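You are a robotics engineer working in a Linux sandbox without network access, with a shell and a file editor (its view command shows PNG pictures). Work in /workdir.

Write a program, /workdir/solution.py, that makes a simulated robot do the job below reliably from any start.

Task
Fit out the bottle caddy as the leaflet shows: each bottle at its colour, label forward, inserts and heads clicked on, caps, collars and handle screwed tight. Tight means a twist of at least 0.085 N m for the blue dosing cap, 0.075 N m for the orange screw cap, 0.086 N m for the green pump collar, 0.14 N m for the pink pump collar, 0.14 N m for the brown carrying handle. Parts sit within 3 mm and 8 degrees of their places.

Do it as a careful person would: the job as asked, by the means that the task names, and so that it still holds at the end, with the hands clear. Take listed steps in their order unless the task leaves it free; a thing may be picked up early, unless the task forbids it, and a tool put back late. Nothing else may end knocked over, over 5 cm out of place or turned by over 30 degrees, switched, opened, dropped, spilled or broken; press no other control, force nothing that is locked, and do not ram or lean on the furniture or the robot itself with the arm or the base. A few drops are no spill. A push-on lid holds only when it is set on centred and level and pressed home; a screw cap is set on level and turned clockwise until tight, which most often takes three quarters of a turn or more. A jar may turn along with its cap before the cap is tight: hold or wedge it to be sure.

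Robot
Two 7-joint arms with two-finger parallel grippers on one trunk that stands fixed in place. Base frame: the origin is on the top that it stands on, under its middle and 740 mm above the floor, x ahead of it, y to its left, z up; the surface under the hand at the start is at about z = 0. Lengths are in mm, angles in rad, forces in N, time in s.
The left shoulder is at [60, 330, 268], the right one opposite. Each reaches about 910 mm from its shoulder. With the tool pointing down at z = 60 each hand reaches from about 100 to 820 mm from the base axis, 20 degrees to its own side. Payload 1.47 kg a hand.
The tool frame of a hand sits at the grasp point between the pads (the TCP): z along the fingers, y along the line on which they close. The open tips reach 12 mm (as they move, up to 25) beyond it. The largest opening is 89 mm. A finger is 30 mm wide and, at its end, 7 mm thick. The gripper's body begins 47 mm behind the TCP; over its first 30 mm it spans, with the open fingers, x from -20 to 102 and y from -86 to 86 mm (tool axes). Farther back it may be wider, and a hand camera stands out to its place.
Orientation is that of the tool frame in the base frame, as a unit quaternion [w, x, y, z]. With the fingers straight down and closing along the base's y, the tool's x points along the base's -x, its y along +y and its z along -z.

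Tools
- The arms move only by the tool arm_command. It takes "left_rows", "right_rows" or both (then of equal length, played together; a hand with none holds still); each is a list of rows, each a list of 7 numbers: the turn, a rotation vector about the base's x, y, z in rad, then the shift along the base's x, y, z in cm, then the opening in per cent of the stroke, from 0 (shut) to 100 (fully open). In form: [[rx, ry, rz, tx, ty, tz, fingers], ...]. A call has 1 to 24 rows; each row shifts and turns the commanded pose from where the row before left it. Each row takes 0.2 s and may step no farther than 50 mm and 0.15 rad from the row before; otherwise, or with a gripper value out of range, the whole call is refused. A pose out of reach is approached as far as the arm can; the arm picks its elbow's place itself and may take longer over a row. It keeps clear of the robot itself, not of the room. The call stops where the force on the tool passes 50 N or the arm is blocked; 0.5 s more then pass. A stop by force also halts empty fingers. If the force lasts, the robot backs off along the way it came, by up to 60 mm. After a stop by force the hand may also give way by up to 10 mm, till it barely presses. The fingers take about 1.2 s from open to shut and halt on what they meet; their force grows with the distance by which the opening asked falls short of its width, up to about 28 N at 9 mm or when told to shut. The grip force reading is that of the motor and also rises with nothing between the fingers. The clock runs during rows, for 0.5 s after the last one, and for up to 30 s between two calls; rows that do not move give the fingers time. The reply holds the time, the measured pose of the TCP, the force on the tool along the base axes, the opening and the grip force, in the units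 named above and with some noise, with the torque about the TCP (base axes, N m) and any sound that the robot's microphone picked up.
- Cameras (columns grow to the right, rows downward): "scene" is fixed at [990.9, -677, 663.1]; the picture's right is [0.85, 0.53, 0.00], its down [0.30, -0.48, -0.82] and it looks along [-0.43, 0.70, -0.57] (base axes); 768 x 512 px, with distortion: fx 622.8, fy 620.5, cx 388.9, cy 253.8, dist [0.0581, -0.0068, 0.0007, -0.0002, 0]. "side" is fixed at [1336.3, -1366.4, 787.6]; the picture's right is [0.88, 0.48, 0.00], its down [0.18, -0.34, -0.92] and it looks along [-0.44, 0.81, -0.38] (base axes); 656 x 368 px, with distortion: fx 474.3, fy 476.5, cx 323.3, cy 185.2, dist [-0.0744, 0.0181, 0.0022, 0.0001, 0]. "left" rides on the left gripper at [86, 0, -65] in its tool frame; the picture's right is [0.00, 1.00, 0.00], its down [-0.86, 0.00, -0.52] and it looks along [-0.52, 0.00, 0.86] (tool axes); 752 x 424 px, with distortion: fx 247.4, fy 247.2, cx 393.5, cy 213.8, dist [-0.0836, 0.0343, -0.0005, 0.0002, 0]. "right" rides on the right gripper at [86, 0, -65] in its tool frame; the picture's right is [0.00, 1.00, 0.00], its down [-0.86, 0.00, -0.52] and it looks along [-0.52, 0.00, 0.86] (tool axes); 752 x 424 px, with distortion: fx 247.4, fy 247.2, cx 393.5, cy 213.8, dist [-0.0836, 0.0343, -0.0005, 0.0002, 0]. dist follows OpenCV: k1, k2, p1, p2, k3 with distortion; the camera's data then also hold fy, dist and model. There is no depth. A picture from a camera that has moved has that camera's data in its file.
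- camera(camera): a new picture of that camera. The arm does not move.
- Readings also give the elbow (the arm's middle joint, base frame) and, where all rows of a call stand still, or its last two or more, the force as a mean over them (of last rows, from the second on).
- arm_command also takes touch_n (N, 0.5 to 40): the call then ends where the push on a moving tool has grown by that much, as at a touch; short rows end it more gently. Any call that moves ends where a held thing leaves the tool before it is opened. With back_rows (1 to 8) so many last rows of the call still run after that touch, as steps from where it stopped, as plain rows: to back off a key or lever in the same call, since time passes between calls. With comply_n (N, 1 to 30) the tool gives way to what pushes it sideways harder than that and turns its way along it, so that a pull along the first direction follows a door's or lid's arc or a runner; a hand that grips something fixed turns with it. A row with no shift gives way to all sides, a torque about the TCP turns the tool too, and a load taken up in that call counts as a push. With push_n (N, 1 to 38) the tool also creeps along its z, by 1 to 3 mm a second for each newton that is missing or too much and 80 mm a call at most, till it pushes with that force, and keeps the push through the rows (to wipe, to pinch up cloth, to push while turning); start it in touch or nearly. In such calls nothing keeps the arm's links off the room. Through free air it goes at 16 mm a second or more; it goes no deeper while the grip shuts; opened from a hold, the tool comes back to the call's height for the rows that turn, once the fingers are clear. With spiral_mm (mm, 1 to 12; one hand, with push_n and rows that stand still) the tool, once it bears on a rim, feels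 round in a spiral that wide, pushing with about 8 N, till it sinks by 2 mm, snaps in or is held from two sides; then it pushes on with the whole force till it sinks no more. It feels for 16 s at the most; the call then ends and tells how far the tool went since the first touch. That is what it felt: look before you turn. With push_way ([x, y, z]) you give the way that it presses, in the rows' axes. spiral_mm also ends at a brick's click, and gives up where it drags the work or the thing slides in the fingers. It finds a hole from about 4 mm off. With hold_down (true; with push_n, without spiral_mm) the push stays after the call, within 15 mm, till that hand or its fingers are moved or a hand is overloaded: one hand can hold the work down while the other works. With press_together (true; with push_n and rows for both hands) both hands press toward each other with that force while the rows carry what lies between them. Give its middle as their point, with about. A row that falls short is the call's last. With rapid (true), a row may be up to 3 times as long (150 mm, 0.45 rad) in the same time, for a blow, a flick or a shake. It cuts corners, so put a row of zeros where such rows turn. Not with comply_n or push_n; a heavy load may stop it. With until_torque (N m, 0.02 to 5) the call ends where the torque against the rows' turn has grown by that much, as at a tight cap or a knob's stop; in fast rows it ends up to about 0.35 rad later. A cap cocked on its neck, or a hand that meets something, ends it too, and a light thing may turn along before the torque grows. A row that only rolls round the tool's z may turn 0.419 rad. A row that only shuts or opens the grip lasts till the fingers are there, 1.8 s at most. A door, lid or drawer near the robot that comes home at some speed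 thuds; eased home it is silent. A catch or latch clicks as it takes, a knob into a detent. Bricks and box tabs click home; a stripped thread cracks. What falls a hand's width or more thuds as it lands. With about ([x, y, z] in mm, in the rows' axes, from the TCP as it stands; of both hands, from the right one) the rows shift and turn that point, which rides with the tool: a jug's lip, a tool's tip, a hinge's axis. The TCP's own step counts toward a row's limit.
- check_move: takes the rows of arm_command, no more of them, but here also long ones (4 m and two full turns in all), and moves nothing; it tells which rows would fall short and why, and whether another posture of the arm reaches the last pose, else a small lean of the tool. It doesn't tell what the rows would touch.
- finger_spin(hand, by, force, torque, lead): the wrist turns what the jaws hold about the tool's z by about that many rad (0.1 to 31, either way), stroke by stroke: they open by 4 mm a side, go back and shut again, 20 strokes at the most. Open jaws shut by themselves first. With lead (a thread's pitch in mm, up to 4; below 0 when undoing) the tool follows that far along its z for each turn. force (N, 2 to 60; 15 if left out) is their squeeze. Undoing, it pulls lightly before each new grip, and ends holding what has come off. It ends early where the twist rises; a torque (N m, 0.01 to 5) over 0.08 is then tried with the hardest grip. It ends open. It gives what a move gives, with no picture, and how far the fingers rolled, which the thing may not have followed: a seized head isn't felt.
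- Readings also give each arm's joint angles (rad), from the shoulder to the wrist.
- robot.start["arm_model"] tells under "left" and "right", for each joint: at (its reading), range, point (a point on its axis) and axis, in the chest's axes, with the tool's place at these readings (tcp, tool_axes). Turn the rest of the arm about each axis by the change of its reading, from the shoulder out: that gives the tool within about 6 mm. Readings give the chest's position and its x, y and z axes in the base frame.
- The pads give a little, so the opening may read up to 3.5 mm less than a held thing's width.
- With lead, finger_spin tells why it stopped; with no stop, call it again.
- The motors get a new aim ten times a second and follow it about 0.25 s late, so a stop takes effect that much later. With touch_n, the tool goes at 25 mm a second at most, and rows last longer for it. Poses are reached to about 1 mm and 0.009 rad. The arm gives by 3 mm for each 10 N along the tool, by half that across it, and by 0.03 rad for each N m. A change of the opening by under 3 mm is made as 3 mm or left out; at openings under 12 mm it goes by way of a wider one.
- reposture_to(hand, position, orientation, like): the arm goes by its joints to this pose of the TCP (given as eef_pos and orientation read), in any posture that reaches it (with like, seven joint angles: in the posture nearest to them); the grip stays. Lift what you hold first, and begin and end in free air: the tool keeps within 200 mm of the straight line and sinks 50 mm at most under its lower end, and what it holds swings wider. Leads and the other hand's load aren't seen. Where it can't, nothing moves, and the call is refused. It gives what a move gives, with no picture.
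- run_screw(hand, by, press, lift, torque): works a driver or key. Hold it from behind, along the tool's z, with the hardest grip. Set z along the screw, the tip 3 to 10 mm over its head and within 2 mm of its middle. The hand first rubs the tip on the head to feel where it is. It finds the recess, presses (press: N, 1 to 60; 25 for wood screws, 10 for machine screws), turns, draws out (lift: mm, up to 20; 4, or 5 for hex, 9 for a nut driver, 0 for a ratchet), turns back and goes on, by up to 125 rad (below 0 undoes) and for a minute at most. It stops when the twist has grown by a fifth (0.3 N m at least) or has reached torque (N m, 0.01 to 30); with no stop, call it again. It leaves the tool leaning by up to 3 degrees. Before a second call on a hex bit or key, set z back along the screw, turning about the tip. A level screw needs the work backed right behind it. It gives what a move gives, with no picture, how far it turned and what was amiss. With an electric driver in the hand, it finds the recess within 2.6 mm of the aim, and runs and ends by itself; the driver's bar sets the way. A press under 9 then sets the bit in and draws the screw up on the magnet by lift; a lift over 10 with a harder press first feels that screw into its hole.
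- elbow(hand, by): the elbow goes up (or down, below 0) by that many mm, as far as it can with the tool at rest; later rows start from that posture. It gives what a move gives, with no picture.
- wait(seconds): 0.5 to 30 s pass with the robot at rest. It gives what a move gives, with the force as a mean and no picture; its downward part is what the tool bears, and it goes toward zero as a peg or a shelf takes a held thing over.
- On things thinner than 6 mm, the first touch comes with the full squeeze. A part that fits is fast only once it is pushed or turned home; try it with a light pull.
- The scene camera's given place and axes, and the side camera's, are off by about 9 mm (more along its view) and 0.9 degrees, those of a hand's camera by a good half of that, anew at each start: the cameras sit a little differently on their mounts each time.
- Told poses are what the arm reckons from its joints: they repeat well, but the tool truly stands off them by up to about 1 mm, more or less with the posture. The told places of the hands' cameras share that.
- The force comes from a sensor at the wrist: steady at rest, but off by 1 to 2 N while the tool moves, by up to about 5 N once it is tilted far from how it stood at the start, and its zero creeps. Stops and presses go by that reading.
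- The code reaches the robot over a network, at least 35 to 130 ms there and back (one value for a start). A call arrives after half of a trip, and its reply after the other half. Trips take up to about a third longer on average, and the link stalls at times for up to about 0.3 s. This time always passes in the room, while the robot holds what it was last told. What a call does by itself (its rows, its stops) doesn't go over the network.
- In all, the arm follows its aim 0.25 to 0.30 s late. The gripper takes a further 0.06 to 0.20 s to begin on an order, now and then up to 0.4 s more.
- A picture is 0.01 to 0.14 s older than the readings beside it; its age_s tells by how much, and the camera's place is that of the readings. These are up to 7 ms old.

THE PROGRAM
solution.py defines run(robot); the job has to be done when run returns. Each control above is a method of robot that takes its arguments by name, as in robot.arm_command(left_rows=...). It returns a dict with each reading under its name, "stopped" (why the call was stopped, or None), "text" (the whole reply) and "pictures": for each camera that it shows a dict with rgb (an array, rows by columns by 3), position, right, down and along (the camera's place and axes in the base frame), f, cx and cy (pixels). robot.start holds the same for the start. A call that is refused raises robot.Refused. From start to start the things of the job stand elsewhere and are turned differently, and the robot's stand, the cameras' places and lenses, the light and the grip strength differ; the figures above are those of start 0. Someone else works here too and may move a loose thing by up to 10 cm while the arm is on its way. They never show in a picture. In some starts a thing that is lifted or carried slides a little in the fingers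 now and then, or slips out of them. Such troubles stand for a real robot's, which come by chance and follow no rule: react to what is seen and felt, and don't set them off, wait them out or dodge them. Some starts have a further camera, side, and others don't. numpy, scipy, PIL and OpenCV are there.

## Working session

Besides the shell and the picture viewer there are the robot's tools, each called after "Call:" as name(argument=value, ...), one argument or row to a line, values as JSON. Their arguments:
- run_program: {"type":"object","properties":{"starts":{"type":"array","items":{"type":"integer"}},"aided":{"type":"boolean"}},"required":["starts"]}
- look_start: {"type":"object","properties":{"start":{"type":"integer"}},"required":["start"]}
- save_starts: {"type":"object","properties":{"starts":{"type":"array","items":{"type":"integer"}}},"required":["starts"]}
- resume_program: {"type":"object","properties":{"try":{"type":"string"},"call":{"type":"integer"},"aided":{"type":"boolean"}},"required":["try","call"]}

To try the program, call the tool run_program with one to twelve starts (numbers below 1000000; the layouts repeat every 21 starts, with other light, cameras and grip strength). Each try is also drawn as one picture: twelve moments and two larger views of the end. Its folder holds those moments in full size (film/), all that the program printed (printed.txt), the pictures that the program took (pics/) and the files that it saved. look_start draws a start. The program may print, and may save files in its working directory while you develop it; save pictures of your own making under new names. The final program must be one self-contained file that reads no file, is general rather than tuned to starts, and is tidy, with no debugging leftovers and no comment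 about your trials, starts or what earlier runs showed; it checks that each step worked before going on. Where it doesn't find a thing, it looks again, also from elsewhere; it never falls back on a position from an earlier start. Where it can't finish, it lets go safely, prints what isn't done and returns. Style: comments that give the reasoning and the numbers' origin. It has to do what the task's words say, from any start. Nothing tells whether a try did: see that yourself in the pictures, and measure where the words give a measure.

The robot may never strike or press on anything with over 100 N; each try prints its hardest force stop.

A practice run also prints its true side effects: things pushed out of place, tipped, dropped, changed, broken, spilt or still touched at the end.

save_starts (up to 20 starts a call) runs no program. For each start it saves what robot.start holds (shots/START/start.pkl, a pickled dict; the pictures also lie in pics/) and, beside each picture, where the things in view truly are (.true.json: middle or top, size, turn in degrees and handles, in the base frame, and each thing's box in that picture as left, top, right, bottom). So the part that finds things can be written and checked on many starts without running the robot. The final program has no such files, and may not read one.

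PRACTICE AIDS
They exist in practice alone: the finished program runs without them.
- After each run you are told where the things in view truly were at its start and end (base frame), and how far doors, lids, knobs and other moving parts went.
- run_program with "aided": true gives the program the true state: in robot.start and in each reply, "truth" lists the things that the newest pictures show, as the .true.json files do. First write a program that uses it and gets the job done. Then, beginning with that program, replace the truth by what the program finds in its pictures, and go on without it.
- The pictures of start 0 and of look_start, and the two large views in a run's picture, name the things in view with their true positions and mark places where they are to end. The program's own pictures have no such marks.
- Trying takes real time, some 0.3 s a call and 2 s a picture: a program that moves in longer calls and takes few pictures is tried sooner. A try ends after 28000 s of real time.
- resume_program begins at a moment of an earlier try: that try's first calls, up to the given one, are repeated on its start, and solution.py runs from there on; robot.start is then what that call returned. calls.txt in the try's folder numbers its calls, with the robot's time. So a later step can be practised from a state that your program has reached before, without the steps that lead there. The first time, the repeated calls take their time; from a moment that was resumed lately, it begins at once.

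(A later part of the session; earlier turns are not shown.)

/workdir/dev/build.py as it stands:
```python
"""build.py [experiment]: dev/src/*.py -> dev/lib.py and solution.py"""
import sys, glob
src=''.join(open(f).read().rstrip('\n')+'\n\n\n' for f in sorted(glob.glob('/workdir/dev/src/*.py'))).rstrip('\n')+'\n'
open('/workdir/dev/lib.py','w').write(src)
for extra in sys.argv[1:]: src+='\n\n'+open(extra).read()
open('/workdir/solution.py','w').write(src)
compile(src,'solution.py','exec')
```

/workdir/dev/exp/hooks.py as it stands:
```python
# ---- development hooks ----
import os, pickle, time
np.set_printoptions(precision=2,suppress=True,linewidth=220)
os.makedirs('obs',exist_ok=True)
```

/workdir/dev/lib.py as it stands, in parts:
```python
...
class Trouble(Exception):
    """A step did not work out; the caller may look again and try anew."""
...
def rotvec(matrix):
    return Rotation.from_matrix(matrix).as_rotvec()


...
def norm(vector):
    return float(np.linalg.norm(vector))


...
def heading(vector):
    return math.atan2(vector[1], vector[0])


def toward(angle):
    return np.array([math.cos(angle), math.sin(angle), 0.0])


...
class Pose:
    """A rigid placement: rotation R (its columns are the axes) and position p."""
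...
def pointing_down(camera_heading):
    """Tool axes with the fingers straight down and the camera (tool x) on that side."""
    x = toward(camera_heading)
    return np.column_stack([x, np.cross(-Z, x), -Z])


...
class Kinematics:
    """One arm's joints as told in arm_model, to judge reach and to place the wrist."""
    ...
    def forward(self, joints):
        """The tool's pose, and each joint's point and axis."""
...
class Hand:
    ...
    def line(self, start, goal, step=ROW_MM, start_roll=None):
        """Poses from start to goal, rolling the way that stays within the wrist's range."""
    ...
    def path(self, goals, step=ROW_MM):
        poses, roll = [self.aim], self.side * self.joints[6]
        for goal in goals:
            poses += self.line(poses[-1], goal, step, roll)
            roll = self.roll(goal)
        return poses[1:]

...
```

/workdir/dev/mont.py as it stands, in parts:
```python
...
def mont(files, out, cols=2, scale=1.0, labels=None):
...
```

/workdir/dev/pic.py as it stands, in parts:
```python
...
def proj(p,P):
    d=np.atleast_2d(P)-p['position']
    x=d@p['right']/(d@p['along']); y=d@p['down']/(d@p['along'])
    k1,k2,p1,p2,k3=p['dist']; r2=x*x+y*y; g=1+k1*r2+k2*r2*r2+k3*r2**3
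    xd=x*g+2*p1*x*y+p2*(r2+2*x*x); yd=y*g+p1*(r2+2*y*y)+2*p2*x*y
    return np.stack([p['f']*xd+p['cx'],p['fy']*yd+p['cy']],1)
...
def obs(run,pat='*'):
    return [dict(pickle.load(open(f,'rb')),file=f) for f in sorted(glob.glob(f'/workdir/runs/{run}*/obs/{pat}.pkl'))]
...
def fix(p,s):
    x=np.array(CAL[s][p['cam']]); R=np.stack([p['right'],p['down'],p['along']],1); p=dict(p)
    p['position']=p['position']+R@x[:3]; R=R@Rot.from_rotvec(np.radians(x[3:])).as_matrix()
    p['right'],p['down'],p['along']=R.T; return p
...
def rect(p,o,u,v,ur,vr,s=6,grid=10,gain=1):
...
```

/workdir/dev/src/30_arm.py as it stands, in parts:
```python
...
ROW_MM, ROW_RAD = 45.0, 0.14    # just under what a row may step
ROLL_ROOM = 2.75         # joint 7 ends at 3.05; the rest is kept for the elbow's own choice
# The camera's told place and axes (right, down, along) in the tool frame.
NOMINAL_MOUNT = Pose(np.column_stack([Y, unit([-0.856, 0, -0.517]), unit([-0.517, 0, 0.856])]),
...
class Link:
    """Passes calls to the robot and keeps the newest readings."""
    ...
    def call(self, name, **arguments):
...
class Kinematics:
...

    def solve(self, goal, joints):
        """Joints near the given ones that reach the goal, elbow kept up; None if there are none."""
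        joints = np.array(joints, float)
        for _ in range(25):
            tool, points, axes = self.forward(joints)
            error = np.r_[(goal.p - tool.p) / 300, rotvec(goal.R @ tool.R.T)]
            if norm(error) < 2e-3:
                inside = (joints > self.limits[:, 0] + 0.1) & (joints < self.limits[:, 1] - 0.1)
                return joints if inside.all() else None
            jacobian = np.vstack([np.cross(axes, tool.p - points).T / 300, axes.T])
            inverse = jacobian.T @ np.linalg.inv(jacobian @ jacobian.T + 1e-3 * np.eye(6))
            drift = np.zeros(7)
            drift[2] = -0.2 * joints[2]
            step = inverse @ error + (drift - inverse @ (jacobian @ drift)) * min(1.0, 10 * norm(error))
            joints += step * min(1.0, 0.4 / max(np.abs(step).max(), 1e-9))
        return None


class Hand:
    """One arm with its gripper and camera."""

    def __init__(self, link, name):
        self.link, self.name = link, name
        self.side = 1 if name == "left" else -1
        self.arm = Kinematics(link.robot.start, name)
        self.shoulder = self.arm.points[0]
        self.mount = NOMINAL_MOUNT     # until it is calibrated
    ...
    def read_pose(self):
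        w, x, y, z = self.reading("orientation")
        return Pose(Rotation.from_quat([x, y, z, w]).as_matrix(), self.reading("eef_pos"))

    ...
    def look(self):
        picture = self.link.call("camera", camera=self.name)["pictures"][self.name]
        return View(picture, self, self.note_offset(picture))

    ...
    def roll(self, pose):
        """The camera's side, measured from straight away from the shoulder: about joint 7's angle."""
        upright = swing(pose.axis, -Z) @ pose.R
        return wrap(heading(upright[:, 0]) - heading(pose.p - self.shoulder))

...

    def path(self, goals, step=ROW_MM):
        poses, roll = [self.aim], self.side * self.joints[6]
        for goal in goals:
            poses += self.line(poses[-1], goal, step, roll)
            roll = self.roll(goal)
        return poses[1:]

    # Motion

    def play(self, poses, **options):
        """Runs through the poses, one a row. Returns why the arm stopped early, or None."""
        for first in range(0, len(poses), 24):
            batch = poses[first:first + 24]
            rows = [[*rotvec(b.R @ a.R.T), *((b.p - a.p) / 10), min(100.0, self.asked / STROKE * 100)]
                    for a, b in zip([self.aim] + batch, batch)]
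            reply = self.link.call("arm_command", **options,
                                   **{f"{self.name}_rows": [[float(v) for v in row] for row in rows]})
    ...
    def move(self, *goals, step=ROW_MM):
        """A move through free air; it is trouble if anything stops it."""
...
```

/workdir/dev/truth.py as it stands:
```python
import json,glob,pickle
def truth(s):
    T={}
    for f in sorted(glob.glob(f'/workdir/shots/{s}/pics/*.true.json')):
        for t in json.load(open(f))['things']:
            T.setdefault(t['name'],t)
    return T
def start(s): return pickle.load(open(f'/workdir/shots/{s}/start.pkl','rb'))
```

View /tmp/a.png

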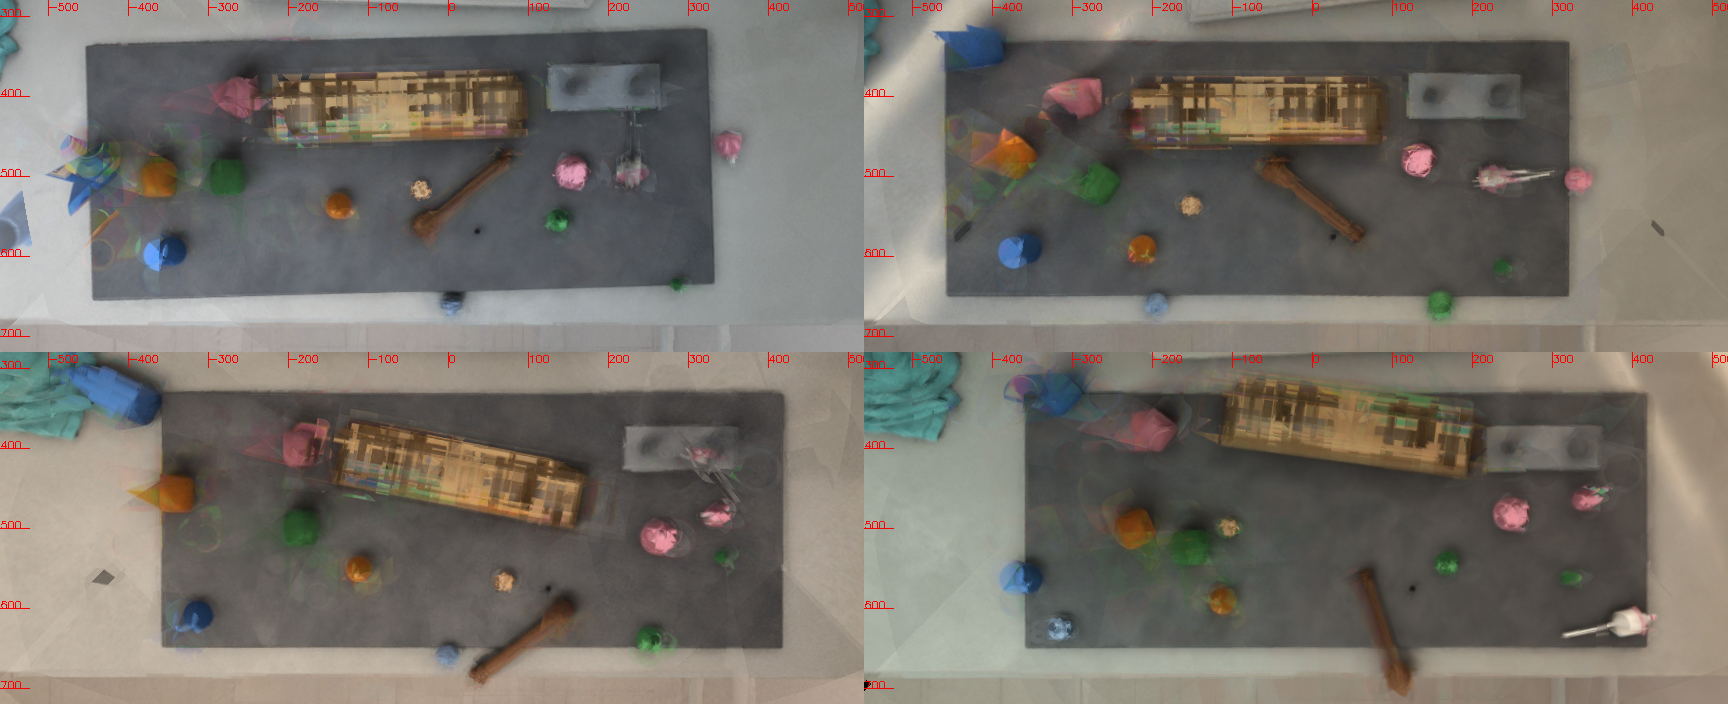

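```bash
cd /workdir; python -c "
import sys; sys.path.insert(0,'dev')
from pic import *; from mont import mont
from truth import *
O=[fix(p,11) for p in obs('005')+obs('006')+obs('01[0-6]') if p['cam'] in('left','right') and 'st' in p]
T=truth(11)
def best(c,n,src):
    L=[]
    for p in src:
        d=np.array(c)-p['position']; uv=proj(p,c)[0]; el=np.degrees(np.arcsin(-d[2]/np.linalg.norm(d)))
        if d@p['along']>0 and 40<uv[0]<710 and 50<uv[1]<330: L.append((np.linalg.norm(d)/np.cos(np.radians(el))**2,el,p))
    L.sort(key=lambda a:a[0]); return L[:n]
ims=[];lab=[]
A=[p for p in O if '/00' in p['file'][:17]]
for k in ('blue','green','orange','pink'):
    c=np.array(T[k+' bottle']['centre'])+[0,0,40]
    for _,el,p in best(c,2,A):
        d=c-p['position']; u=np.cross(d,[0,0,1.]); u/=np.linalg.norm(u)
        ims.append(rect(p,[c[0],c[1],8],u,np.array([0,0,-1.]),(-36,36),(-118,-50),s=6,grid=5,gain=1.3)); lab.append('%s el%.0f %s'%(k,el,p['file'][-22:-4]))
mont(ims,'/tmp/a.png',4,1,lab)
"
```

```text
(no output)
```

View /tmp/a.png

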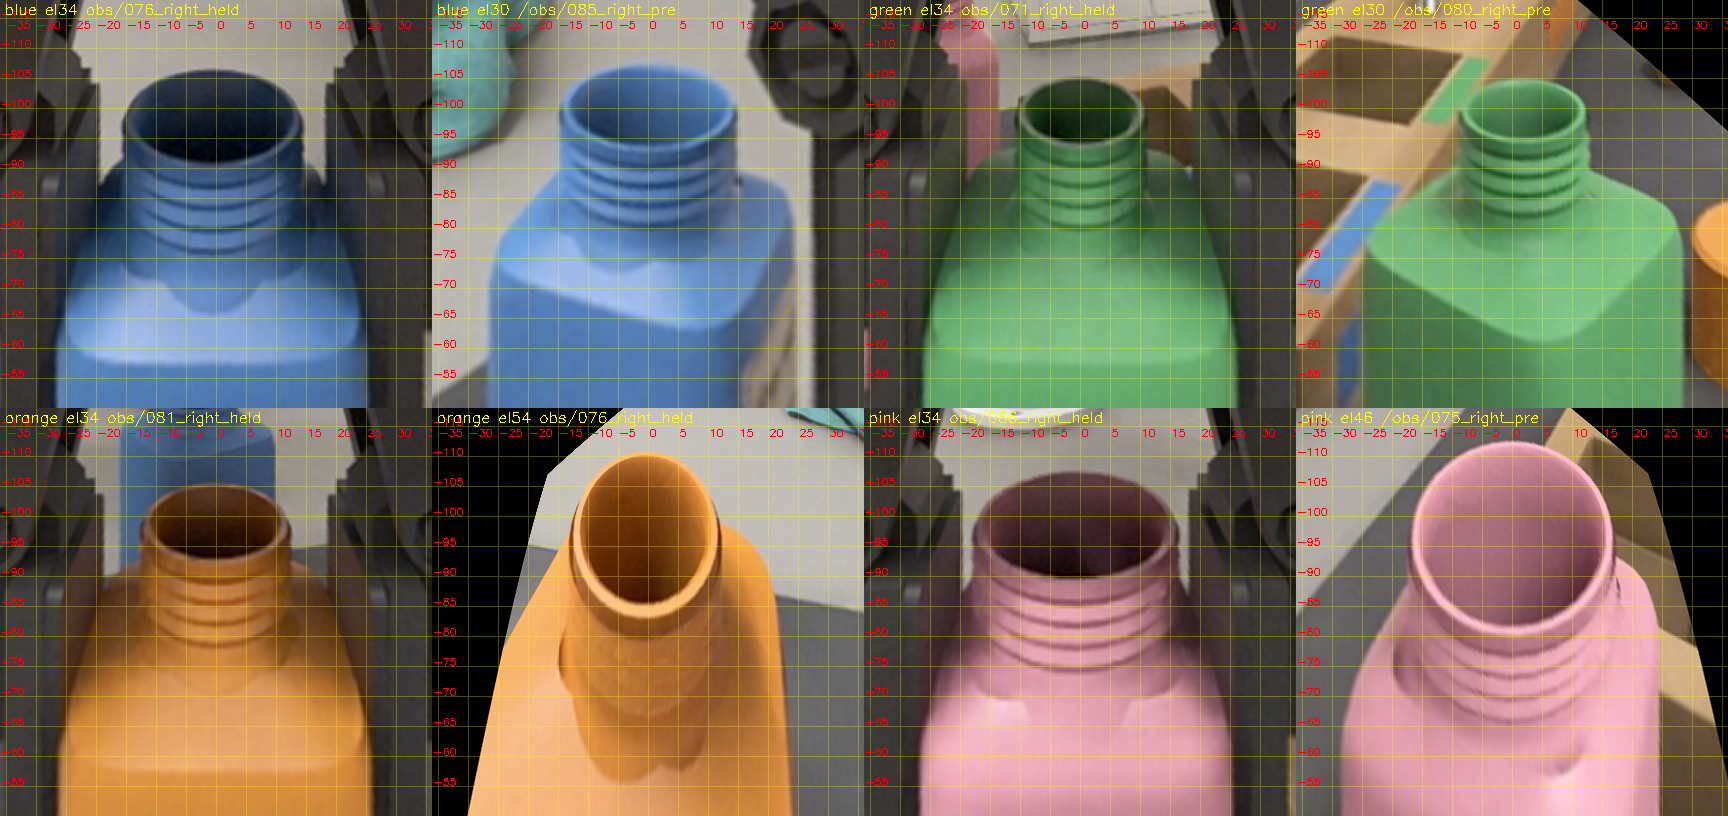

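```bash
cd /workdir
cat > /tmp/k.py <<'E'
import sys; sys.path.insert(0,'/workdir/dev')
from pic import *; from truth import *; import lib; from lib import *
np.set_printoptions(precision=2,suppress=True,linewidth=200)
def step(K,q,goal,W,bias,rest):
    for _ in range(6):
        tool,points,axes=K.forward(q); e=np.r_[(goal.p-tool.p)/300,rotvec(goal.R@tool.R.T)]
        J=np.vstack([np.cross(axes,tool.p-points).T/300,axes.T]); inv=W[:,None]*J.T@np.linalg.inv(J*W@J.T+1e-6*np.eye(6))
        d=bias*(rest-q)*(_==0); q=q+inv@e+d-inv@(J@d)
    return q
class H(Hand):
    def __init__(s,K): s.shoulder=K.points[0]
D=[]
for s in (12,14,15,29):
  for h in ('right','left'):
    O=obs(f'008_start{s}',f'*{h}*'); K=Kinematics(start(s),h); hh=H(K)
    for a,b in zip(O,O[1:]):
        qa,qb=[np.array(p['st'][h+'_joint angles']) for p in (a,b)]
        D.append((K,qa,qb,hh.line(K.forward(qa)[0],K.forward(qb)[0])))
for W,bias,rest in ((np.ones(7),0,0),(np.ones(7),0.005,0),(np.ones(7),0.01,0),(np.ones(7),0.005,1),(np.ones(7),0.01,1),(np.ones(7),0.02,1)):
    E=[]
    for K,qa,qb,path in D:
        q=qa.copy()
        for g in path: q=step(K,q,g,W,bias,K.at*rest)
        E.append(q[0]-qb[0])
    print(bias,rest,np.mean(E).round(3),np.std(E).round(3),np.array(E[:14]))
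print(np.std([qb[0]-qa[0] for K,qa,qb,p in D]))
E
python /tmp/k.py
```

```text
0 0 0.006 0.032 [ 0.02  0.03 -0.04  0.05  0.02 -0.08  0.01  0.02  0.02 -0.04  0.05  0.02 -0.07  0.01]
0.005 0 -0.017 0.033 [ 0.    0.   -0.07  0.03  0.   -0.09 -0.    0.   -0.   -0.06  0.03  0.   -0.09 -0.  ]
0.01 0 -0.038 0.041 [-0.02 -0.02 -0.09  0.01 -0.02 -0.1  -0.02 -0.02 -0.02 -0.09  0.01 -0.02 -0.1  -0.02]
0.005 1 0.02 0.032 [ 0.02  0.04 -0.03  0.05  0.04 -0.04  0.05  0.02  0.03 -0.03  0.04  0.04 -0.04  0.05]
0.01 1 0.034 0.041 [ 0.02  0.04 -0.02  0.04  0.06 -0.01  0.08  0.02  0.04 -0.03  0.04  0.06 -0.    0.08]
0.02 1 0.058 0.066 [ 0.02  0.06 -0.01  0.04  0.1   0.05  0.14  0.02  0.05 -0.02  0.03  0.09  0.06  0.14]
0.19317620102605065
```

```bash
cd /workdir; python - <<'E'
s=open('dev/src/30_arm.py').read()
a=s.index('    def solve(self, goal, joints):'); b=s.index('class Hand:')
s=s[:a]+'''    def solve(self, goal, joints, free=np.ones(7)):
        """The joints that reach the goal with the least travel, which is how the arm itself
        chooses. None if they would leave their safe ranges."""
        joints = np.array(joints, float)
        for _ in range(20):
            tool, points, axes = self.forward(joints)
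            error = np.r_[(goal.p - tool.p) / 300, rotvec(goal.R @ tool.R.T)]
            if norm(error) < 4e-3:
                return joints if ((joints > SAFE_JOINTS[0]) & (joints < SAFE_JOINTS[1])).all() else None
            jacobian = np.vstack([np.cross(axes, tool.p - points).T / 300, axes.T]) * free
            step = jacobian.T @ np.linalg.solve(jacobian @ jacobian.T + 1e-4 * np.eye(6), error)
            joints += step * min(1.0, 0.4 / max(np.abs(step).max(), 1e-9))
        return None

    def follow(self, poses, joints):
        """The joints at the end of a path, or None if it cannot be followed safely."""
        for pose in poses:
            if joints is not None:
                joints = self.solve(pose, joints)
        return joints


'''+s[b:]
s=s.replace('''ROLL_ROOM = 2.75         # joint 7 ends at 3.05; the rest is kept for the elbow's own choice
''','''# Lowest and highest joint angles used. Joint 1: below 0.3 the shoulder's housing swings forward
# to where the leaflet stands. Joint 4: short of a stretched arm. Joint 6: short of the straight
# wrist, where it would flip. Joint 7 ends at 3.05, and there the arm would swing its elbow instead.
SAFE_JOINTS = np.array([[0.3, -1.3, -2.4, 0.5, -2.0, 0.2, -2.9],
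                        [2.0, 1.15, 2.4, 2.95, 2.0, 2.8, 2.9]])
''')
s=s.replace('''    # Motion
''','''    def postures(self, pose):
        """Elbow-up joint angles for a pose, one set for each of a few turns of the shoulder."""
        inward = -self.side * heading(pose.p - self.shoulder)
        for first in (0.8, 1.1, 0.55, 1.4, 0.35):
            seed = [first, 0.1, inward - first, 1.8, 0.0, 1.1, self.side * self.roll(pose)]
            joints = self.arm.solve(pose, seed, free=np.arange(7) > 0)
            if joints is not None:
                yield joints

    def take_posture(self, joints):
        w = Rotation.from_matrix(self.read_pose.R).as_quat()
        reply = self.link.call("reposture_to", hand=self.name, position=self.read_pose.p.tolist(),
                               orientation=[w[3], *w[:3]], like=joints.tolist())
        self.aim = self.pose
        if reply["stopped"]:
            raise Trouble(f"{self.name} arm stopped: {reply['stopped']}")

    def prepare(self, *goals):
        """Sets the elbow anew, if that is needed to pass through these goals safely."""
        poses = self.path(goals)
        if self.arm.follow(poses, self.joints) is None:
            for joints in self.postures(self.aim):
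                if self.arm.follow(poses, joints) is not None:
                    return self.take_posture(joints)
            raise Trouble(f"the {self.name} arm has no safe posture for that move")

    # Motion
''')
open('dev/src/30_arm.py','w').write(s)
E
cat > dev/exp/survey2.py <<'E'
class View:
    n=0
    def __init__(s,picture,hand,tool):
        View.n+=1
        p=dict(picture); p['cam']=hand.name; p['st']={k:v for k,v in hand.link.readings.items() if k not in('pictures','arm_model')}
        pickle.dump(p,open('obs/%03d_%s_survey.pkl'%(View.n,hand.name),'wb'))
def survey_poses(hand):
    for y,rolls in ((370,(-2.4,-0.8,0.8,2.4)),(125,(2.4,0.8,-0.8,-2.4))):
        centre=np.array([490,hand.side*y,230.])
        for r in rolls:
            side=heading(centre-hand.shoulder)+hand.side*r
            yield Pose(pointing_down(side),centre+40*toward(side))
def run(robot):
    link=Link(robot); L,R=Hand(link,'left'),Hand(link,'right')
    def go(h,g):
        t=link.readings['time']; j=h.joints; h.prepare(g)
        if link.readings['time']>t: print('repost',h.name,j,h.joints,'%.1f'%(link.readings['time']-t),file=log)
        h.move(g)
    log=open('log.txt','w')
    def park(h): go(h,Pose(pointing_down(h.side*-2.0),[400,h.side*440,270]))
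    park(L)
    for h in (R,L):
        for g in survey_poses(h):
            go(h,g); h.play([h.aim]); h.look()
        park(h)
    print([l for l in link.readings['text'].split('\n') if 'press' in l or 'lean' in l])
E
python dev/build.py dev/exp/hooks.py dev/exp/survey2.py; df -h . | tail -1
```

```text
/dev/vda        252G  2.2G   79G   3% /
```

Call:
run_program(
  starts=[0,1,2,3,4,5,6,7,8,9,10],
)

```text
start 0: the program ran to its end; ended at 70 s after 54 calls; force stops 0; side effects: none; picture: runs/019_start0/film.png
truly, at the start (base frame, mm): wooden bottle caddy middle [394.0, 64.0, 33.0], turned -107.0 degrees; blue bottle middle [405.0, -387.0, 22.0], turned -154.0 degrees; green bottle middle [501.0, -172.0, 58.0], turned -108.0 degrees; orange bottle middle [432.0, -241.0, 58.0], turned -4.0 degrees; pink bottle middle [364.0, -144.0, 58.0], turned -5.0 degrees; thin spray pump middle [399.0, 274.0, 71.0], turned 90.0 degrees; thick foam pump middle [558.0, 369.0, 20.0], turned 0.0 degrees; pale blue pour spout middle [657.0, -285.0, 15.0], turned 119.0 degrees; blue dosing cap middle [562.0, -275.0, 24.0], turned 7.0 degrees; pale orange dropper plug middle [529.0, 18.0, 17.0], turned -119.0 degrees; orange screw cap middle [538.0, -69.0, 22.0], turned -130.0 degrees; green pump collar middle [611.0, 193.0, 17.0], turned 92.0 degrees; green spray head middle [634.0, 336.0, 17.0], turned -105.0 degrees; pink pump collar middle [504.0, 273.0, 17.0], turned 90.0 degrees; pink foam head middle [476.0, 373.0, 17.0], turned -59.0 degrees; brown carrying handle middle [643.0, 102.0, 17.0], turned 53.0 degrees
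truly, at the end (base frame, mm): wooden bottle caddy middle [394.0, 64.0, 33.0], turned -107.0 degrees; blue bottle middle [405.0, -387.0, 22.0], turned -154.0 degrees; green bottle middle [501.0, -172.0, 58.0], turned -108.0 degrees; orange bottle middle [432.0, -241.0, 58.0], turned -4.0 degrees; pink bottle middle [364.0, -144.0, 58.0], turned -5.0 degrees; thin spray pump middle [399.0, 274.0, 71.0], turned 90.0 degrees; thick foam pump middle [558.0, 369.0, 20.0], turned 0.0 degrees; pale blue pour spout middle [657.0, -285.0, 15.0], turned 119.0 degrees; blue dosing cap middle [562.0, -275.0, 24.0], turned 7.0 degrees; pale orange dropper plug middle [529.0, 18.0, 17.0], turned -119.0 degrees; orange screw cap middle [538.0, -69.0, 22.0], turned -130.0 degrees; green pump collar middle [611.0, 193.0, 17.0], turned 92.0 degrees; green spray head middle [634.0, 336.0, 17.0], turned -105.0 degrees; pink pump collar middle [504.0, 273.0, 17.0], turned 90.0 degrees; pink foam head middle [476.0, 373.0, 17.0], turned -59.0 degrees; brown carrying handle middle [643.0, 102.0, 17.0], turned 53.0 degrees
[]

start 1: the program ran to its end; ended at 75 s after 54 calls; force stops 0; side effects: none; picture: runs/019_start1/film.png
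truly, at the start (base frame, mm): wooden bottle caddy middle [373.0, -74.0, 33.0], turned 97.0 degrees; blue bottle middle [321.0, -370.0, 58.0], turned 113.0 degrees; green bottle middle [486.0, -283.0, 58.0], turned 90.0 degrees; orange bottle middle [409.0, -451.0, 58.0], turned 112.0 degrees; pink bottle middle [386.0, -283.0, 58.0], turned 90.0 degrees; thin spray pump middle [385.0, 147.0, 71.0], turned 90.0 degrees; thick foam pump middle [504.0, 276.0, 21.0], turned -115.0 degrees; pale blue pour spout middle [613.0, -440.0, 19.0], turned -136.0 degrees; blue dosing cap middle [576.0, -355.0, 24.0], turned 90.0 degrees; pale orange dropper plug middle [481.0, -166.0, 17.0], turned 155.0 degrees; orange screw cap middle [576.0, -210.0, 22.0], turned 90.0 degrees; green pump collar middle [634.0, 67.0, 17.0], turned 77.0 degrees; green spray head middle [578.0, 186.0, 17.0], turned -148.0 degrees; pink pump collar middle [481.0, 94.0, 17.0], turned 101.0 degrees; pink foam head middle [524.0, 200.0, 17.0], turned 113.0 degrees; brown carrying handle middle [593.0, 8.0, 18.0], turned 78.0 degrees
truly, at the end (base frame, mm): wooden bottle caddy middle [373.0, -74.0, 33.0], turned 97.0 degrees; blue bottle middle [321.0, -370.0, 58.0], turned 113.0 degrees; green bottle middle [486.0, -283.0, 58.0], turned 90.0 degrees; orange bottle middle [409.0, -451.0, 58.0], turned 112.0 degrees; pink bottle middle [386.0, -283.0, 58.0], turned 90.0 degrees; thin spray pump middle [385.0, 147.0, 71.0], turned 90.0 degrees; thick foam pump middle [504.0, 276.0, 21.0], turned -115.0 degrees; pale blue pour spout middle [613.0, -440.0, 19.0], turned -136.0 degrees; blue dosing cap middle [576.0, -355.0, 24.0], turned 90.0 degrees; pale orange dropper plug middle [481.0,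 -166.0, 17.0], turned 155.0 degrees; orange screw cap middle [576.0, -210.0, 22.0], turned 90.0 degrees; green pump collar middle [634.0, 67.0, 17.0], turned 77.0 degrees; green spray head middle [578.0, 186.0, 17.0], turned -148.0 degrees; pink pump collar middle [481.0, 94.0, 17.0], turned 101.0 degrees; pink foam head middle [524.0, 200.0, 17.0], turned 113.0 degrees; brown carrying handle middle [593.0, 8.0, 18.0], turned 78.0 degrees
[]

start 2: the program ran to its end; ended at 70 s after 52 calls; force stops 0; side effects: none; picture: runs/019_start2/film.png
truly, at the start (base frame, mm): wooden bottle caddy middle [402.0, -83.0, 33.0], turned -100.0 degrees; blue bottle middle [402.0, -378.0, 58.0], turned 90.0 degrees; green bottle middle [526.0, -257.0, 58.0], turned 9.0 degrees; orange bottle middle [503.0, -417.0, 58.0], turned -73.0 degrees; pink bottle middle [388.0, -305.0, 58.0], turned 123.0 degrees; thin spray pump middle [405.0, 137.0, 71.0], turned 90.0 degrees; thick foam pump middle [482.0, 192.0, 20.0], turned -11.0 degrees; pale blue pour spout middle [647.0, -266.0, 19.0], turned -69.0 degrees; blue dosing cap middle [572.0, -388.0, 24.0], turned -50.0 degrees; pale orange dropper plug middle [583.0, -35.0, 17.0], turned -139.0 degrees; orange screw cap middle [550.0, -159.0, 22.0], turned -172.0 degrees; green pump collar middle [562.0, 171.0, 17.0], turned -5.0 degrees; green spray head middle [573.0, 289.0, 17.0], turned 121.0 degrees; pink pump collar middle [513.0, 78.0, 17.0], turned 160.0 degrees; pink foam head middle [517.0, 216.0, 17.0], turned 90.0 degrees; brown carrying handle middle [629.0, 14.0, 19.0], turned -82.0 degrees
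truly, at the end (base frame, mm): wooden bottle caddy middle [402.0, -83.0, 33.0], turned -100.0 degrees; blue bottle middle [402.0, -378.0, 58.0], turned 90.0 degrees; green bottle middle [526.0, -257.0, 58.0], turned 9.0 degrees; orange bottle middle [503.0, -417.0, 58.0], turned -73.0 degrees; pink bottle middle [388.0, -305.0, 58.0], turned 123.0 degrees; thin spray pump middle [405.0, 137.0, 71.0], turned 90.0 degrees; thick foam pump middle [482.0, 192.0, 20.0], turned -11.0 degrees; pale blue pour spout middle [647.0, -266.0, 19.0], turned -69.0 degrees; blue dosing cap middle [572.0, -388.0, 24.0], turned -50.0 degrees; pale orange dropper plug middle [583.0, -35.0, 17.0], turned -139.0 degrees; orange screw cap middle [550.0, -159.0, 22.0], turned -172.0 degrees; green pump collar middle [562.0, 171.0, 17.0], turned -5.0 degrees; green spray head middle [573.0, 289.0, 17.0], turned 121.0 degrees; pink pump collar middle [513.0, 78.0, 17.0], turned 160.0 degrees; pink foam head middle [517.0, 216.0, 17.0], turned 90.0 degrees; brown carrying handle middle [629.0, 14.0, 19.0], turned -82.0 degrees
[]

start 3: the program ran to its end; ended at 70 s after 54 calls; force stops 0; side effects: none; picture: runs/019_start3/film.png
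truly, at the start (base frame, mm): wooden bottle caddy middle [420.0, 21.0, 33.0], turned 90.0 degrees; blue bottle middle [268.0, -289.0, 22.0], turned -39.0 degrees; green bottle middle [526.0, -209.0, 58.0], turned 26.0 degrees; orange bottle middle [521.0, -303.0, 58.0], turned -95.0 degrees; pink bottle middle [400.0, -210.0, 58.0], turned 135.0 degrees; thin spray pump middle [396.0, 236.0, 71.0], turned 90.0 degrees; thick foam pump middle [392.0, 360.0, 21.0], turned 92.0 degrees; pale blue pour spout middle [651.0, -346.0, 15.0], turned 124.0 degrees; blue dosing cap middle [596.0, -227.0, 24.0], turned -5.0 degrees; pale orange dropper plug middle [529.0, -20.0, 17.0], turned -65.0 degrees; orange screw cap middle [584.0, -122.0, 22.0], turned 90.0 degrees; green pump collar middle [619.0, 230.0, 17.0], turned 127.0 degrees; green spray head middle [554.0, 303.0, 17.0], turned -99.0 degrees; pink pump collar middle [525.0, 229.0, 17.0], turned -59.0 degrees; pink foam head middle [532.0, 377.0, 17.0], turned -88.0 degrees; brown carrying handle middle [606.0, 75.0, 18.0], turned -119.0 degrees
truly, at the end (base frame, mm): wooden bottle caddy middle [420.0, 21.0, 33.0], turned 90.0 degrees; blue bottle middle [268.0, -289.0, 22.0], turned -39.0 degrees; green bottle middle [526.0, -209.0, 58.0], turned 26.0 degrees; orange bottle middle [521.0, -303.0, 58.0], turned -95.0 degrees; pink bottle middle [400.0, -210.0, 58.0], turned 135.0 degrees; thin spray pump middle [396.0, 236.0, 71.0], turned 90.0 degrees; thick foam pump middle [392.0, 360.0, 21.0], turned 92.0 degrees; pale blue pour spout middle [651.0, -346.0, 15.0], turned 124.0 degrees; blue dosing cap middle [596.0, -227.0, 24.0], turned -5.0 degrees; pale orange dropper plug middle [529.0, -20.0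, 17.0], turned -65.0 degrees; orange screw cap middle [584.0, -122.0, 22.0], turned 90.0 degrees; green pump collar middle [619.0, 230.0, 17.0], turned 127.0 degrees; green spray head middle [554.0, 303.0, 17.0], turned -99.0 degrees; pink pump collar middle [525.0, 229.0, 17.0], turned -59.0 degrees; pink foam head middle [532.0, 377.0, 17.0], turned -88.0 degrees; brown carrying handle middle [606.0, 75.0, 18.0], turned -119.0 degrees
[]

start 4: the program ran to its end; ended at 75 s after 56 calls; force stops 0; side effects: none; picture: runs/019_start4/film.png
truly, at the start (base frame, mm): wooden bottle caddy middle [394.0, 45.0, 33.0], turned 73.0 degrees; blue bottle middle [417.0, -419.0, 22.0], turned -163.0 degrees; green bottle middle [526.0, -182.0, 58.0], turned 16.0 degrees; orange bottle middle [465.0, -282.0, 58.0], turned -177.0 degrees; pink bottle middle [365.0, -184.0, 58.0], turned 170.0 degrees; thin spray pump middle [400.0, 245.0, 71.0], turned 90.0 degrees; thick foam pump middle [604.0, 401.0, 21.0], turned 2.0 degrees; pale blue pour spout middle [644.0, 65.0, 19.0], turned 138.0 degrees; blue dosing cap middle [596.0, -341.0, 24.0], turned 33.0 degrees; pale orange dropper plug middle [555.0, 77.0, 17.0], turned 37.0 degrees; orange screw cap middle [590.0, -112.0, 22.0], turned 90.0 degrees; green pump collar middle [577.0, 207.0, 17.0], turned -33.0 degrees; green spray head middle [554.0, 345.0, 17.0], turned 91.0 degrees; pink pump collar middle [513.0, 236.0, 17.0], turned 114.0 degrees; pink foam head middle [480.0, 302.0, 17.0], turned 42.0 degrees; brown carrying handle middle [575.0, 125.0, 84.0], turned 90.0 degrees
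truly, at the end (base frame, mm): wooden bottle caddy middle [394.0, 45.0, 33.0], turned 73.0 degrees; blue bottle middle [417.0, -419.0, 22.0], turned -163.0 degrees; green bottle middle [526.0, -182.0, 58.0], turned 16.0 degrees; orange bottle middle [465.0, -282.0, 58.0], turned -177.0 degrees; pink bottle middle [365.0, -184.0, 58.0], turned 170.0 degrees; thin spray pump middle [400.0, 245.0, 71.0], turned 90.0 degrees; thick foam pump middle [604.0, 401.0, 21.0], turned 2.0 degrees; pale blue pour spout middle [644.0, 65.0, 19.0], turned 138.0 degrees; blue dosing cap middle [596.0, -341.0, 24.0], turned 33.0 degrees; pale orange dropper plug middle [555.0, 77.0, 17.0], turned 37.0 degrees; orange screw cap middle [590.0, -112.0, 22.0], turned 90.0 degrees; green pump collar middle [577.0, 207.0, 17.0], turned -33.0 degrees; green spray head middle [554.0, 345.0, 17.0], turned 91.0 degrees; pink pump collar middle [513.0, 236.0, 17.0], turned 114.0 degrees; pink foam head middle [480.0, 302.0, 17.0], turned 42.0 degrees; brown carrying handle middle [575.0, 125.0, 84.0], turned 90.0 degrees
[]

start 5: the program ran to its end; ended at 71 s after 54 calls; force stops 0; side effects: none; picture: runs/019_start5/film.png
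truly, at the start (base frame, mm): wooden bottle caddy middle [425.0, -70.0, 33.0], turned 90.0 degrees; blue bottle middle [382.0, -395.0, 58.0], turned -59.0 degrees; green bottle middle [559.0, -273.0, 58.0], turned 6.0 degrees; orange bottle middle [484.0, -360.0, 58.0], turned 138.0 degrees; pink bottle middle [378.0, -304.0, 58.0], turned -148.0 degrees; thin spray pump middle [400.0, 145.0, 71.0], turned 90.0 degrees; thick foam pump middle [575.0, 312.0, 20.0], turned -26.0 degrees; pale blue pour spout middle [635.0, -314.0, 19.0], turned 113.0 degrees; blue dosing cap middle [578.0, -444.0, 24.0], turned -100.0 degrees; pale orange dropper plug middle [515.0, -169.0, 17.0], turned 129.0 degrees; orange screw cap middle [590.0, -212.0, 22.0], turned 90.0 degrees; green pump collar middle [657.0, 78.0, 15.0], turned 171.0 degrees; green spray head middle [612.0, 241.0, 17.0], turned -103.0 degrees; pink pump collar middle [512.0, 103.0, 17.0], turned -161.0 degrees; pink foam head middle [477.0, 215.0, 17.0], turned 105.0 degrees; brown carrying handle middle [612.0, 7.0, 22.0], turned -14.0 degrees
truly, at the end (base frame, mm): wooden bottle caddy middle [425.0, -70.0, 33.0], turned 90.0 degrees; blue bottle middle [382.0, -395.0, 58.0], turned -59.0 degrees; green bottle middle [559.0, -273.0, 58.0], turned 6.0 degrees; orange bottle middle [484.0, -360.0, 58.0], turned 138.0 degrees; pink bottle middle [378.0, -304.0, 58.0], turned -148.0 degrees; thin spray pump middle [400.0, 145.0, 71.0], turned 90.0 degrees; thick foam pump middle [575.0, 312.0, 20.0], turned -26.0 degrees; pale blue pour spout middle [635.0, -314.0, 19.0], turned 113.0 degrees; blue dosing cap middle [578.0, -444.0, 24.0], turned -100.0 degrees; pale orange dropper plug middle [515.0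, -169.0, 17.0], turned 129.0 degrees; orange screw cap middle [590.0, -212.0, 22.0], turned 90.0 degrees; green pump collar middle [657.0, 78.0, 15.0], turned 171.0 degrees; green spray head middle [612.0, 241.0, 17.0], turned -103.0 degrees; pink pump collar middle [512.0, 103.0, 17.0], turned -161.0 degrees; pink foam head middle [477.0, 215.0, 17.0], turned 105.0 degrees; brown carrying handle middle [612.0, 7.0, 22.0], turned -14.0 degrees
[]

start 6: the program ran to its end; ended at 73 s after 54 calls; force stops 0; side effects: none; picture: runs/019_start6/film.png
truly, at the start (base frame, mm): wooden bottle caddy middle [425.0, -70.0, 33.0], turned 90.0 degrees; blue bottle middle [385.0, -314.0, 58.0], turned -47.0 degrees; green bottle middle [500.0, -285.0, 58.0], turned 90.0 degrees; orange bottle middle [472.0, -416.0, 58.0], turned -111.0 degrees; pink bottle middle [342.0, -233.0, 58.0], turned 175.0 degrees; thin spray pump middle [400.0, 145.0, 71.0], turned 90.0 degrees; thick foam pump middle [604.0, 230.0, 20.0], turned 3.0 degrees; pale blue pour spout middle [507.0, -232.0, 19.0], turned 91.0 degrees; blue dosing cap middle [567.0, -457.0, 24.0], turned -69.0 degrees; pale orange dropper plug middle [524.0, -62.0, 17.0], turned 51.0 degrees; orange screw cap middle [590.0, -212.0, 22.0], turned 90.0 degrees; green pump collar middle [602.0, 65.0, 17.0], turned -14.0 degrees; green spray head middle [559.0, 227.0, 17.0], turned -40.0 degrees; pink pump collar middle [476.0, 165.0, 17.0], turned 118.0 degrees; pink foam head middle [483.0, 225.0, 17.0], turned -5.0 degrees; brown carrying handle middle [636.0, 14.0, 18.0], turned 67.0 degrees
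truly, at the end (base frame, mm): wooden bottle caddy middle [425.0, -70.0, 33.0], turned 90.0 degrees; blue bottle middle [385.0, -314.0, 58.0], turned -47.0 degrees; green bottle middle [500.0, -285.0, 58.0], turned 90.0 degrees; orange bottle middle [472.0, -416.0, 58.0], turned -111.0 degrees; pink bottle middle [342.0, -233.0, 58.0], turned 175.0 degrees; thin spray pump middle [400.0, 145.0, 71.0], turned 90.0 degrees; thick foam pump middle [604.0, 230.0, 20.0], turned 3.0 degrees; pale blue pour spout middle [507.0, -232.0, 19.0], turned 91.0 degrees; blue dosing cap middle [567.0, -457.0, 24.0], turned -69.0 degrees; pale orange dropper plug middle [524.0, -62.0, 17.0], turned 51.0 degrees; orange screw cap middle [590.0, -212.0, 22.0], turned 90.0 degrees; green pump collar middle [602.0, 65.0, 17.0], turned -14.0 degrees; green spray head middle [559.0, 227.0, 17.0], turned -40.0 degrees; pink pump collar middle [476.0, 165.0, 17.0], turned 118.0 degrees; pink foam head middle [483.0, 225.0, 17.0], turned -5.0 degrees; brown carrying handle middle [636.0, 14.0, 18.0], turned 67.0 degrees
[]

start 7: the program ran to its end; ended at 71 s after 53 calls; force stops 0; side effects: none; picture: runs/019_start7/film.png
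truly, at the start (base frame, mm): wooden bottle caddy middle [425.0, -70.0, 33.0], turned 90.0 degrees; blue bottle middle [363.0, -363.0, 58.0], turned -2.0 degrees; green bottle middle [500.0, -285.0, 58.0], turned 90.0 degrees; orange bottle middle [456.0, -435.0, 58.0], turned -62.0 degrees; pink bottle middle [410.0, -288.0, 58.0], turned -2.0 degrees; thin spray pump middle [400.0, 145.0, 71.0], turned 90.0 degrees; thick foam pump middle [617.0, 288.0, 21.0], turned -83.0 degrees; pale blue pour spout middle [661.0, -422.0, 14.0], turned 33.0 degrees; blue dosing cap middle [599.0, -386.0, 24.0], turned -75.0 degrees; pale orange dropper plug middle [493.0, -15.0, 17.0], turned 159.0 degrees; orange screw cap middle [539.0, -218.0, 22.0], turned -98.0 degrees; green pump collar middle [604.0, 104.0, 17.0], turned 99.0 degrees; green spray head middle [570.0, 347.0, 7.0], turned -96.0 degrees; pink pump collar middle [512.0, 104.0, 17.0], turned 54.0 degrees; pink foam head middle [527.0, 182.0, 17.0], turned 102.0 degrees; brown carrying handle middle [638.0, 12.0, 19.0], turned 82.0 degrees
truly, at the end (base frame, mm): wooden bottle caddy middle [425.0, -70.0, 33.0], turned 90.0 degrees; blue bottle middle [363.0, -363.0, 58.0], turned -2.0 degrees; green bottle middle [500.0, -285.0, 58.0], turned 90.0 degrees; orange bottle middle [456.0, -435.0, 58.0], turned -62.0 degrees; pink bottle middle [410.0, -288.0, 58.0], turned -2.0 degrees; thin spray pump middle [400.0, 145.0, 71.0], turned 90.0 degrees; thick foam pump middle [617.0, 288.0, 21.0], turned -83.0 degrees; pale blue pour spout middle [661.0, -422.0, 14.0], turned 33.0 degrees; blue dosing cap middle [599.0, -386.0, 24.0], turned -75.0 degrees; pale orange dropper plug middle [493.0, -15.0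, 17.0], turned 159.0 degrees; orange screw cap middle [539.0, -218.0, 22.0], turned -98.0 degrees; green pump collar middle [604.0, 104.0, 17.0], turned 99.0 degrees; green spray head middle [570.0, 347.0, 7.0], turned -96.0 degrees; pink pump collar middle [512.0, 104.0, 17.0], turned 54.0 degrees; pink foam head middle [527.0, 182.0, 17.0], turned 102.0 degrees; brown carrying handle middle [638.0, 12.0, 19.0], turned 82.0 degrees
[]

start 8: the program ran to its end; ended at 75 s after 55 calls; force stops 0; side effects: none; picture: runs/019_start8/film.png
truly, at the start (base frame, mm): wooden bottle caddy middle [382.0, 44.0, 33.0], turned -98.0 degrees; blue bottle middle [332.0, -314.0, 58.0], turned 137.0 degrees; green bottle middle [523.0, -152.0, 58.0], turned -91.0 degrees; orange bottle middle [500.0, -221.0, 58.0], turned -156.0 degrees; pink bottle middle [377.0, -195.0, 58.0], turned 143.0 degrees; thin spray pump middle [400.0, 245.0, 71.0], turned 90.0 degrees; thick foam pump middle [621.0, 362.0, 20.0], turned -165.0 degrees; pale blue pour spout middle [622.0, -311.0, 19.0], turned 84.0 degrees; blue dosing cap middle [562.0, -355.0, 24.0], turned -43.0 degrees; pale orange dropper plug middle [498.0, -102.0, 17.0], turned 112.0 degrees; orange screw cap middle [590.0, -112.0, 22.0], turned 90.0 degrees; green pump collar middle [543.0, 168.0, 17.0], turned -142.0 degrees; green spray head middle [562.0, 319.0, 17.0], turned -179.0 degrees; pink pump collar middle [482.0, 247.0, 17.0], turned -151.0 degrees; pink foam head middle [463.0, 343.0, 17.0], turned -157.0 degrees; brown carrying handle middle [623.0, 88.0, 18.0], turned 103.0 degrees
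truly, at the end (base frame, mm): wooden bottle caddy middle [382.0, 44.0, 33.0], turned -98.0 degrees; blue bottle middle [332.0, -314.0, 58.0], turned 137.0 degrees; green bottle middle [523.0, -152.0, 58.0], turned -91.0 degrees; orange bottle middle [500.0, -221.0, 58.0], turned -156.0 degrees; pink bottle middle [377.0, -195.0, 58.0], turned 143.0 degrees; thin spray pump middle [400.0, 245.0, 71.0], turned 90.0 degrees; thick foam pump middle [621.0, 362.0, 20.0], turned -165.0 degrees; pale blue pour spout middle [622.0, -311.0, 19.0], turned 84.0 degrees; blue dosing cap middle [562.0, -355.0, 24.0], turned -43.0 degrees; pale orange dropper plug middle [498.0, -102.0, 17.0], turned 112.0 degrees; orange screw cap middle [590.0, -112.0, 22.0], turned 90.0 degrees; green pump collar middle [543.0, 168.0, 17.0], turned -142.0 degrees; green spray head middle [562.0, 319.0, 17.0], turned -179.0 degrees; pink pump collar middle [482.0, 247.0, 17.0], turned -151.0 degrees; pink foam head middle [463.0, 343.0, 17.0], turned -157.0 degrees; brown carrying handle middle [623.0, 88.0, 18.0], turned 103.0 degrees
[]

start 9: the program ran to its end; ended at 75 s after 56 calls; force stops 0; side effects: none; picture: runs/019_start9/film.png
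truly, at the start (base frame, mm): wooden bottle caddy middle [431.0, -47.0, 33.0], turned 122.0 degrees; blue bottle middle [348.0, -434.0, 58.0], turned 20.0 degrees; green bottle middle [476.0, -286.0, 58.0], turned 90.0 degrees; orange bottle middle [491.0, -432.0, 58.0], turned 76.0 degrees; pink bottle middle [366.0, -248.0, 58.0], turned 88.0 degrees; thin spray pump middle [400.0, 145.0, 71.0], turned 90.0 degrees; thick foam pump middle [590.0, 351.0, 13.0], turned 141.0 degrees; pale blue pour spout middle [625.0, -415.0, 19.0], turned 55.0 degrees; blue dosing cap middle [561.0, -371.0, 24.0], turned -116.0 degrees; pale orange dropper plug middle [587.0, -106.0, 17.0], turned 113.0 degrees; orange screw cap middle [590.0, -212.0, 22.0], turned 90.0 degrees; green pump collar middle [646.0, 120.0, 17.0], turned -28.0 degrees; green spray head middle [639.0, 194.0, 17.0], turned 1.0 degrees; pink pump collar middle [484.0, 158.0, 17.0], turned -139.0 degrees; pink foam head middle [546.0, 270.0, 17.0], turned 81.0 degrees; brown carrying handle middle [576.0, -11.0, 22.0], turned -136.0 degrees
truly, at the end (base frame, mm): wooden bottle caddy middle [431.0, -47.0, 33.0], turned 122.0 degrees; blue bottle middle [348.0, -434.0, 58.0], turned 20.0 degrees; green bottle middle [476.0, -286.0, 58.0], turned 90.0 degrees; orange bottle middle [491.0, -432.0, 58.0], turned 76.0 degrees; pink bottle middle [366.0, -248.0, 58.0], turned 88.0 degrees; thin spray pump middle [400.0, 145.0, 71.0], turned 90.0 degrees; thick foam pump middle [590.0, 351.0, 13.0], turned 141.0 degrees; pale blue pour spout middle [625.0, -415.0, 19.0], turned 55.0 degrees; blue dosing cap middle [561.0, -371.0, 24.0], turned -116.0 degrees; pale orange dropper plug middle [587.0,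 -106.0, 17.0], turned 113.0 degrees; orange screw cap middle [590.0, -212.0, 22.0], turned 90.0 degrees; green pump collar middle [646.0, 120.0, 17.0], turned -28.0 degrees; green spray head middle [639.0, 194.0, 17.0], turned 1.0 degrees; pink pump collar middle [484.0, 158.0, 17.0], turned -139.0 degrees; pink foam head middle [546.0, 270.0, 17.0], turned 81.0 degrees; brown carrying handle middle [576.0, -11.0, 22.0], turned -136.0 degrees
[]

start 10: the program ran to its end; ended at 71 s after 53 calls; force stops 0; side effects: none; picture: runs/019_start10/film.png
truly, at the start (base frame, mm): wooden bottle caddy middle [423.0, -71.0, 33.0], turned 91.0 degrees; blue bottle middle [252.0, -343.0, 22.0], turned -93.0 degrees; green bottle middle [470.0, -289.0, 58.0], turned 151.0 degrees; orange bottle middle [518.0, -375.0, 58.0], turned 74.0 degrees; pink bottle middle [368.0, -273.0, 58.0], turned -22.0 degrees; thin spray pump middle [395.0, 143.0, 71.0], turned 91.0 degrees; thick foam pump middle [460.0, 398.0, 13.0], turned -126.0 degrees; pale blue pour spout middle [656.0, -73.0, 15.0], turned 110.0 degrees; blue dosing cap middle [602.0, -311.0, 24.0], turned -155.0 degrees; pale orange dropper plug middle [536.0, -201.0, 17.0], turned 145.0 degrees; orange screw cap middle [568.0, -101.0, 22.0], turned -170.0 degrees; green pump collar middle [559.0, 151.0, 17.0], turned 85.0 degrees; green spray head middle [640.0, 281.0, 17.0], turned 76.0 degrees; pink pump collar middle [534.0, 84.0, 17.0], turned 159.0 degrees; pink foam head middle [476.0, 255.0, 17.0], turned -136.0 degrees; brown carrying handle middle [602.0, 5.0, 20.0], turned 55.0 degrees
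truly, at the end (base frame, mm): wooden bottle caddy middle [423.0, -71.0, 33.0], turned 91.0 degrees; blue bottle middle [252.0, -343.0, 22.0], turned -93.0 degrees; green bottle middle [470.0, -289.0, 58.0], turned 151.0 degrees; orange bottle middle [518.0, -375.0, 58.0], turned 74.0 degrees; pink bottle middle [368.0, -273.0, 58.0], turned -22.0 degrees; thin spray pump middle [395.0, 143.0, 71.0], turned 91.0 degrees; thick foam pump middle [460.0, 398.0, 13.0], turned -126.0 degrees; pale blue pour spout middle [656.0, -73.0, 15.0], turned 110.0 degrees; blue dosing cap middle [602.0, -311.0, 24.0], turned -155.0 degrees; pale orange dropper plug middle [536.0, -201.0, 17.0], turned 145.0 degrees; orange screw cap middle [568.0, -101.0, 22.0], turned -170.0 degrees; green pump collar middle [559.0, 151.0, 17.0], turned 85.0 degrees; green spray head middle [640.0, 281.0, 17.0], turned 76.0 degrees; pink pump collar middle [534.0, 84.0, 17.0], turned 159.0 degrees; pink foam head middle [476.0, 255.0, 17.0], turned -136.0 degrees; brown carrying handle middle [602.0, 5.0, 20.0], turned 55.0 degrees
[]
```

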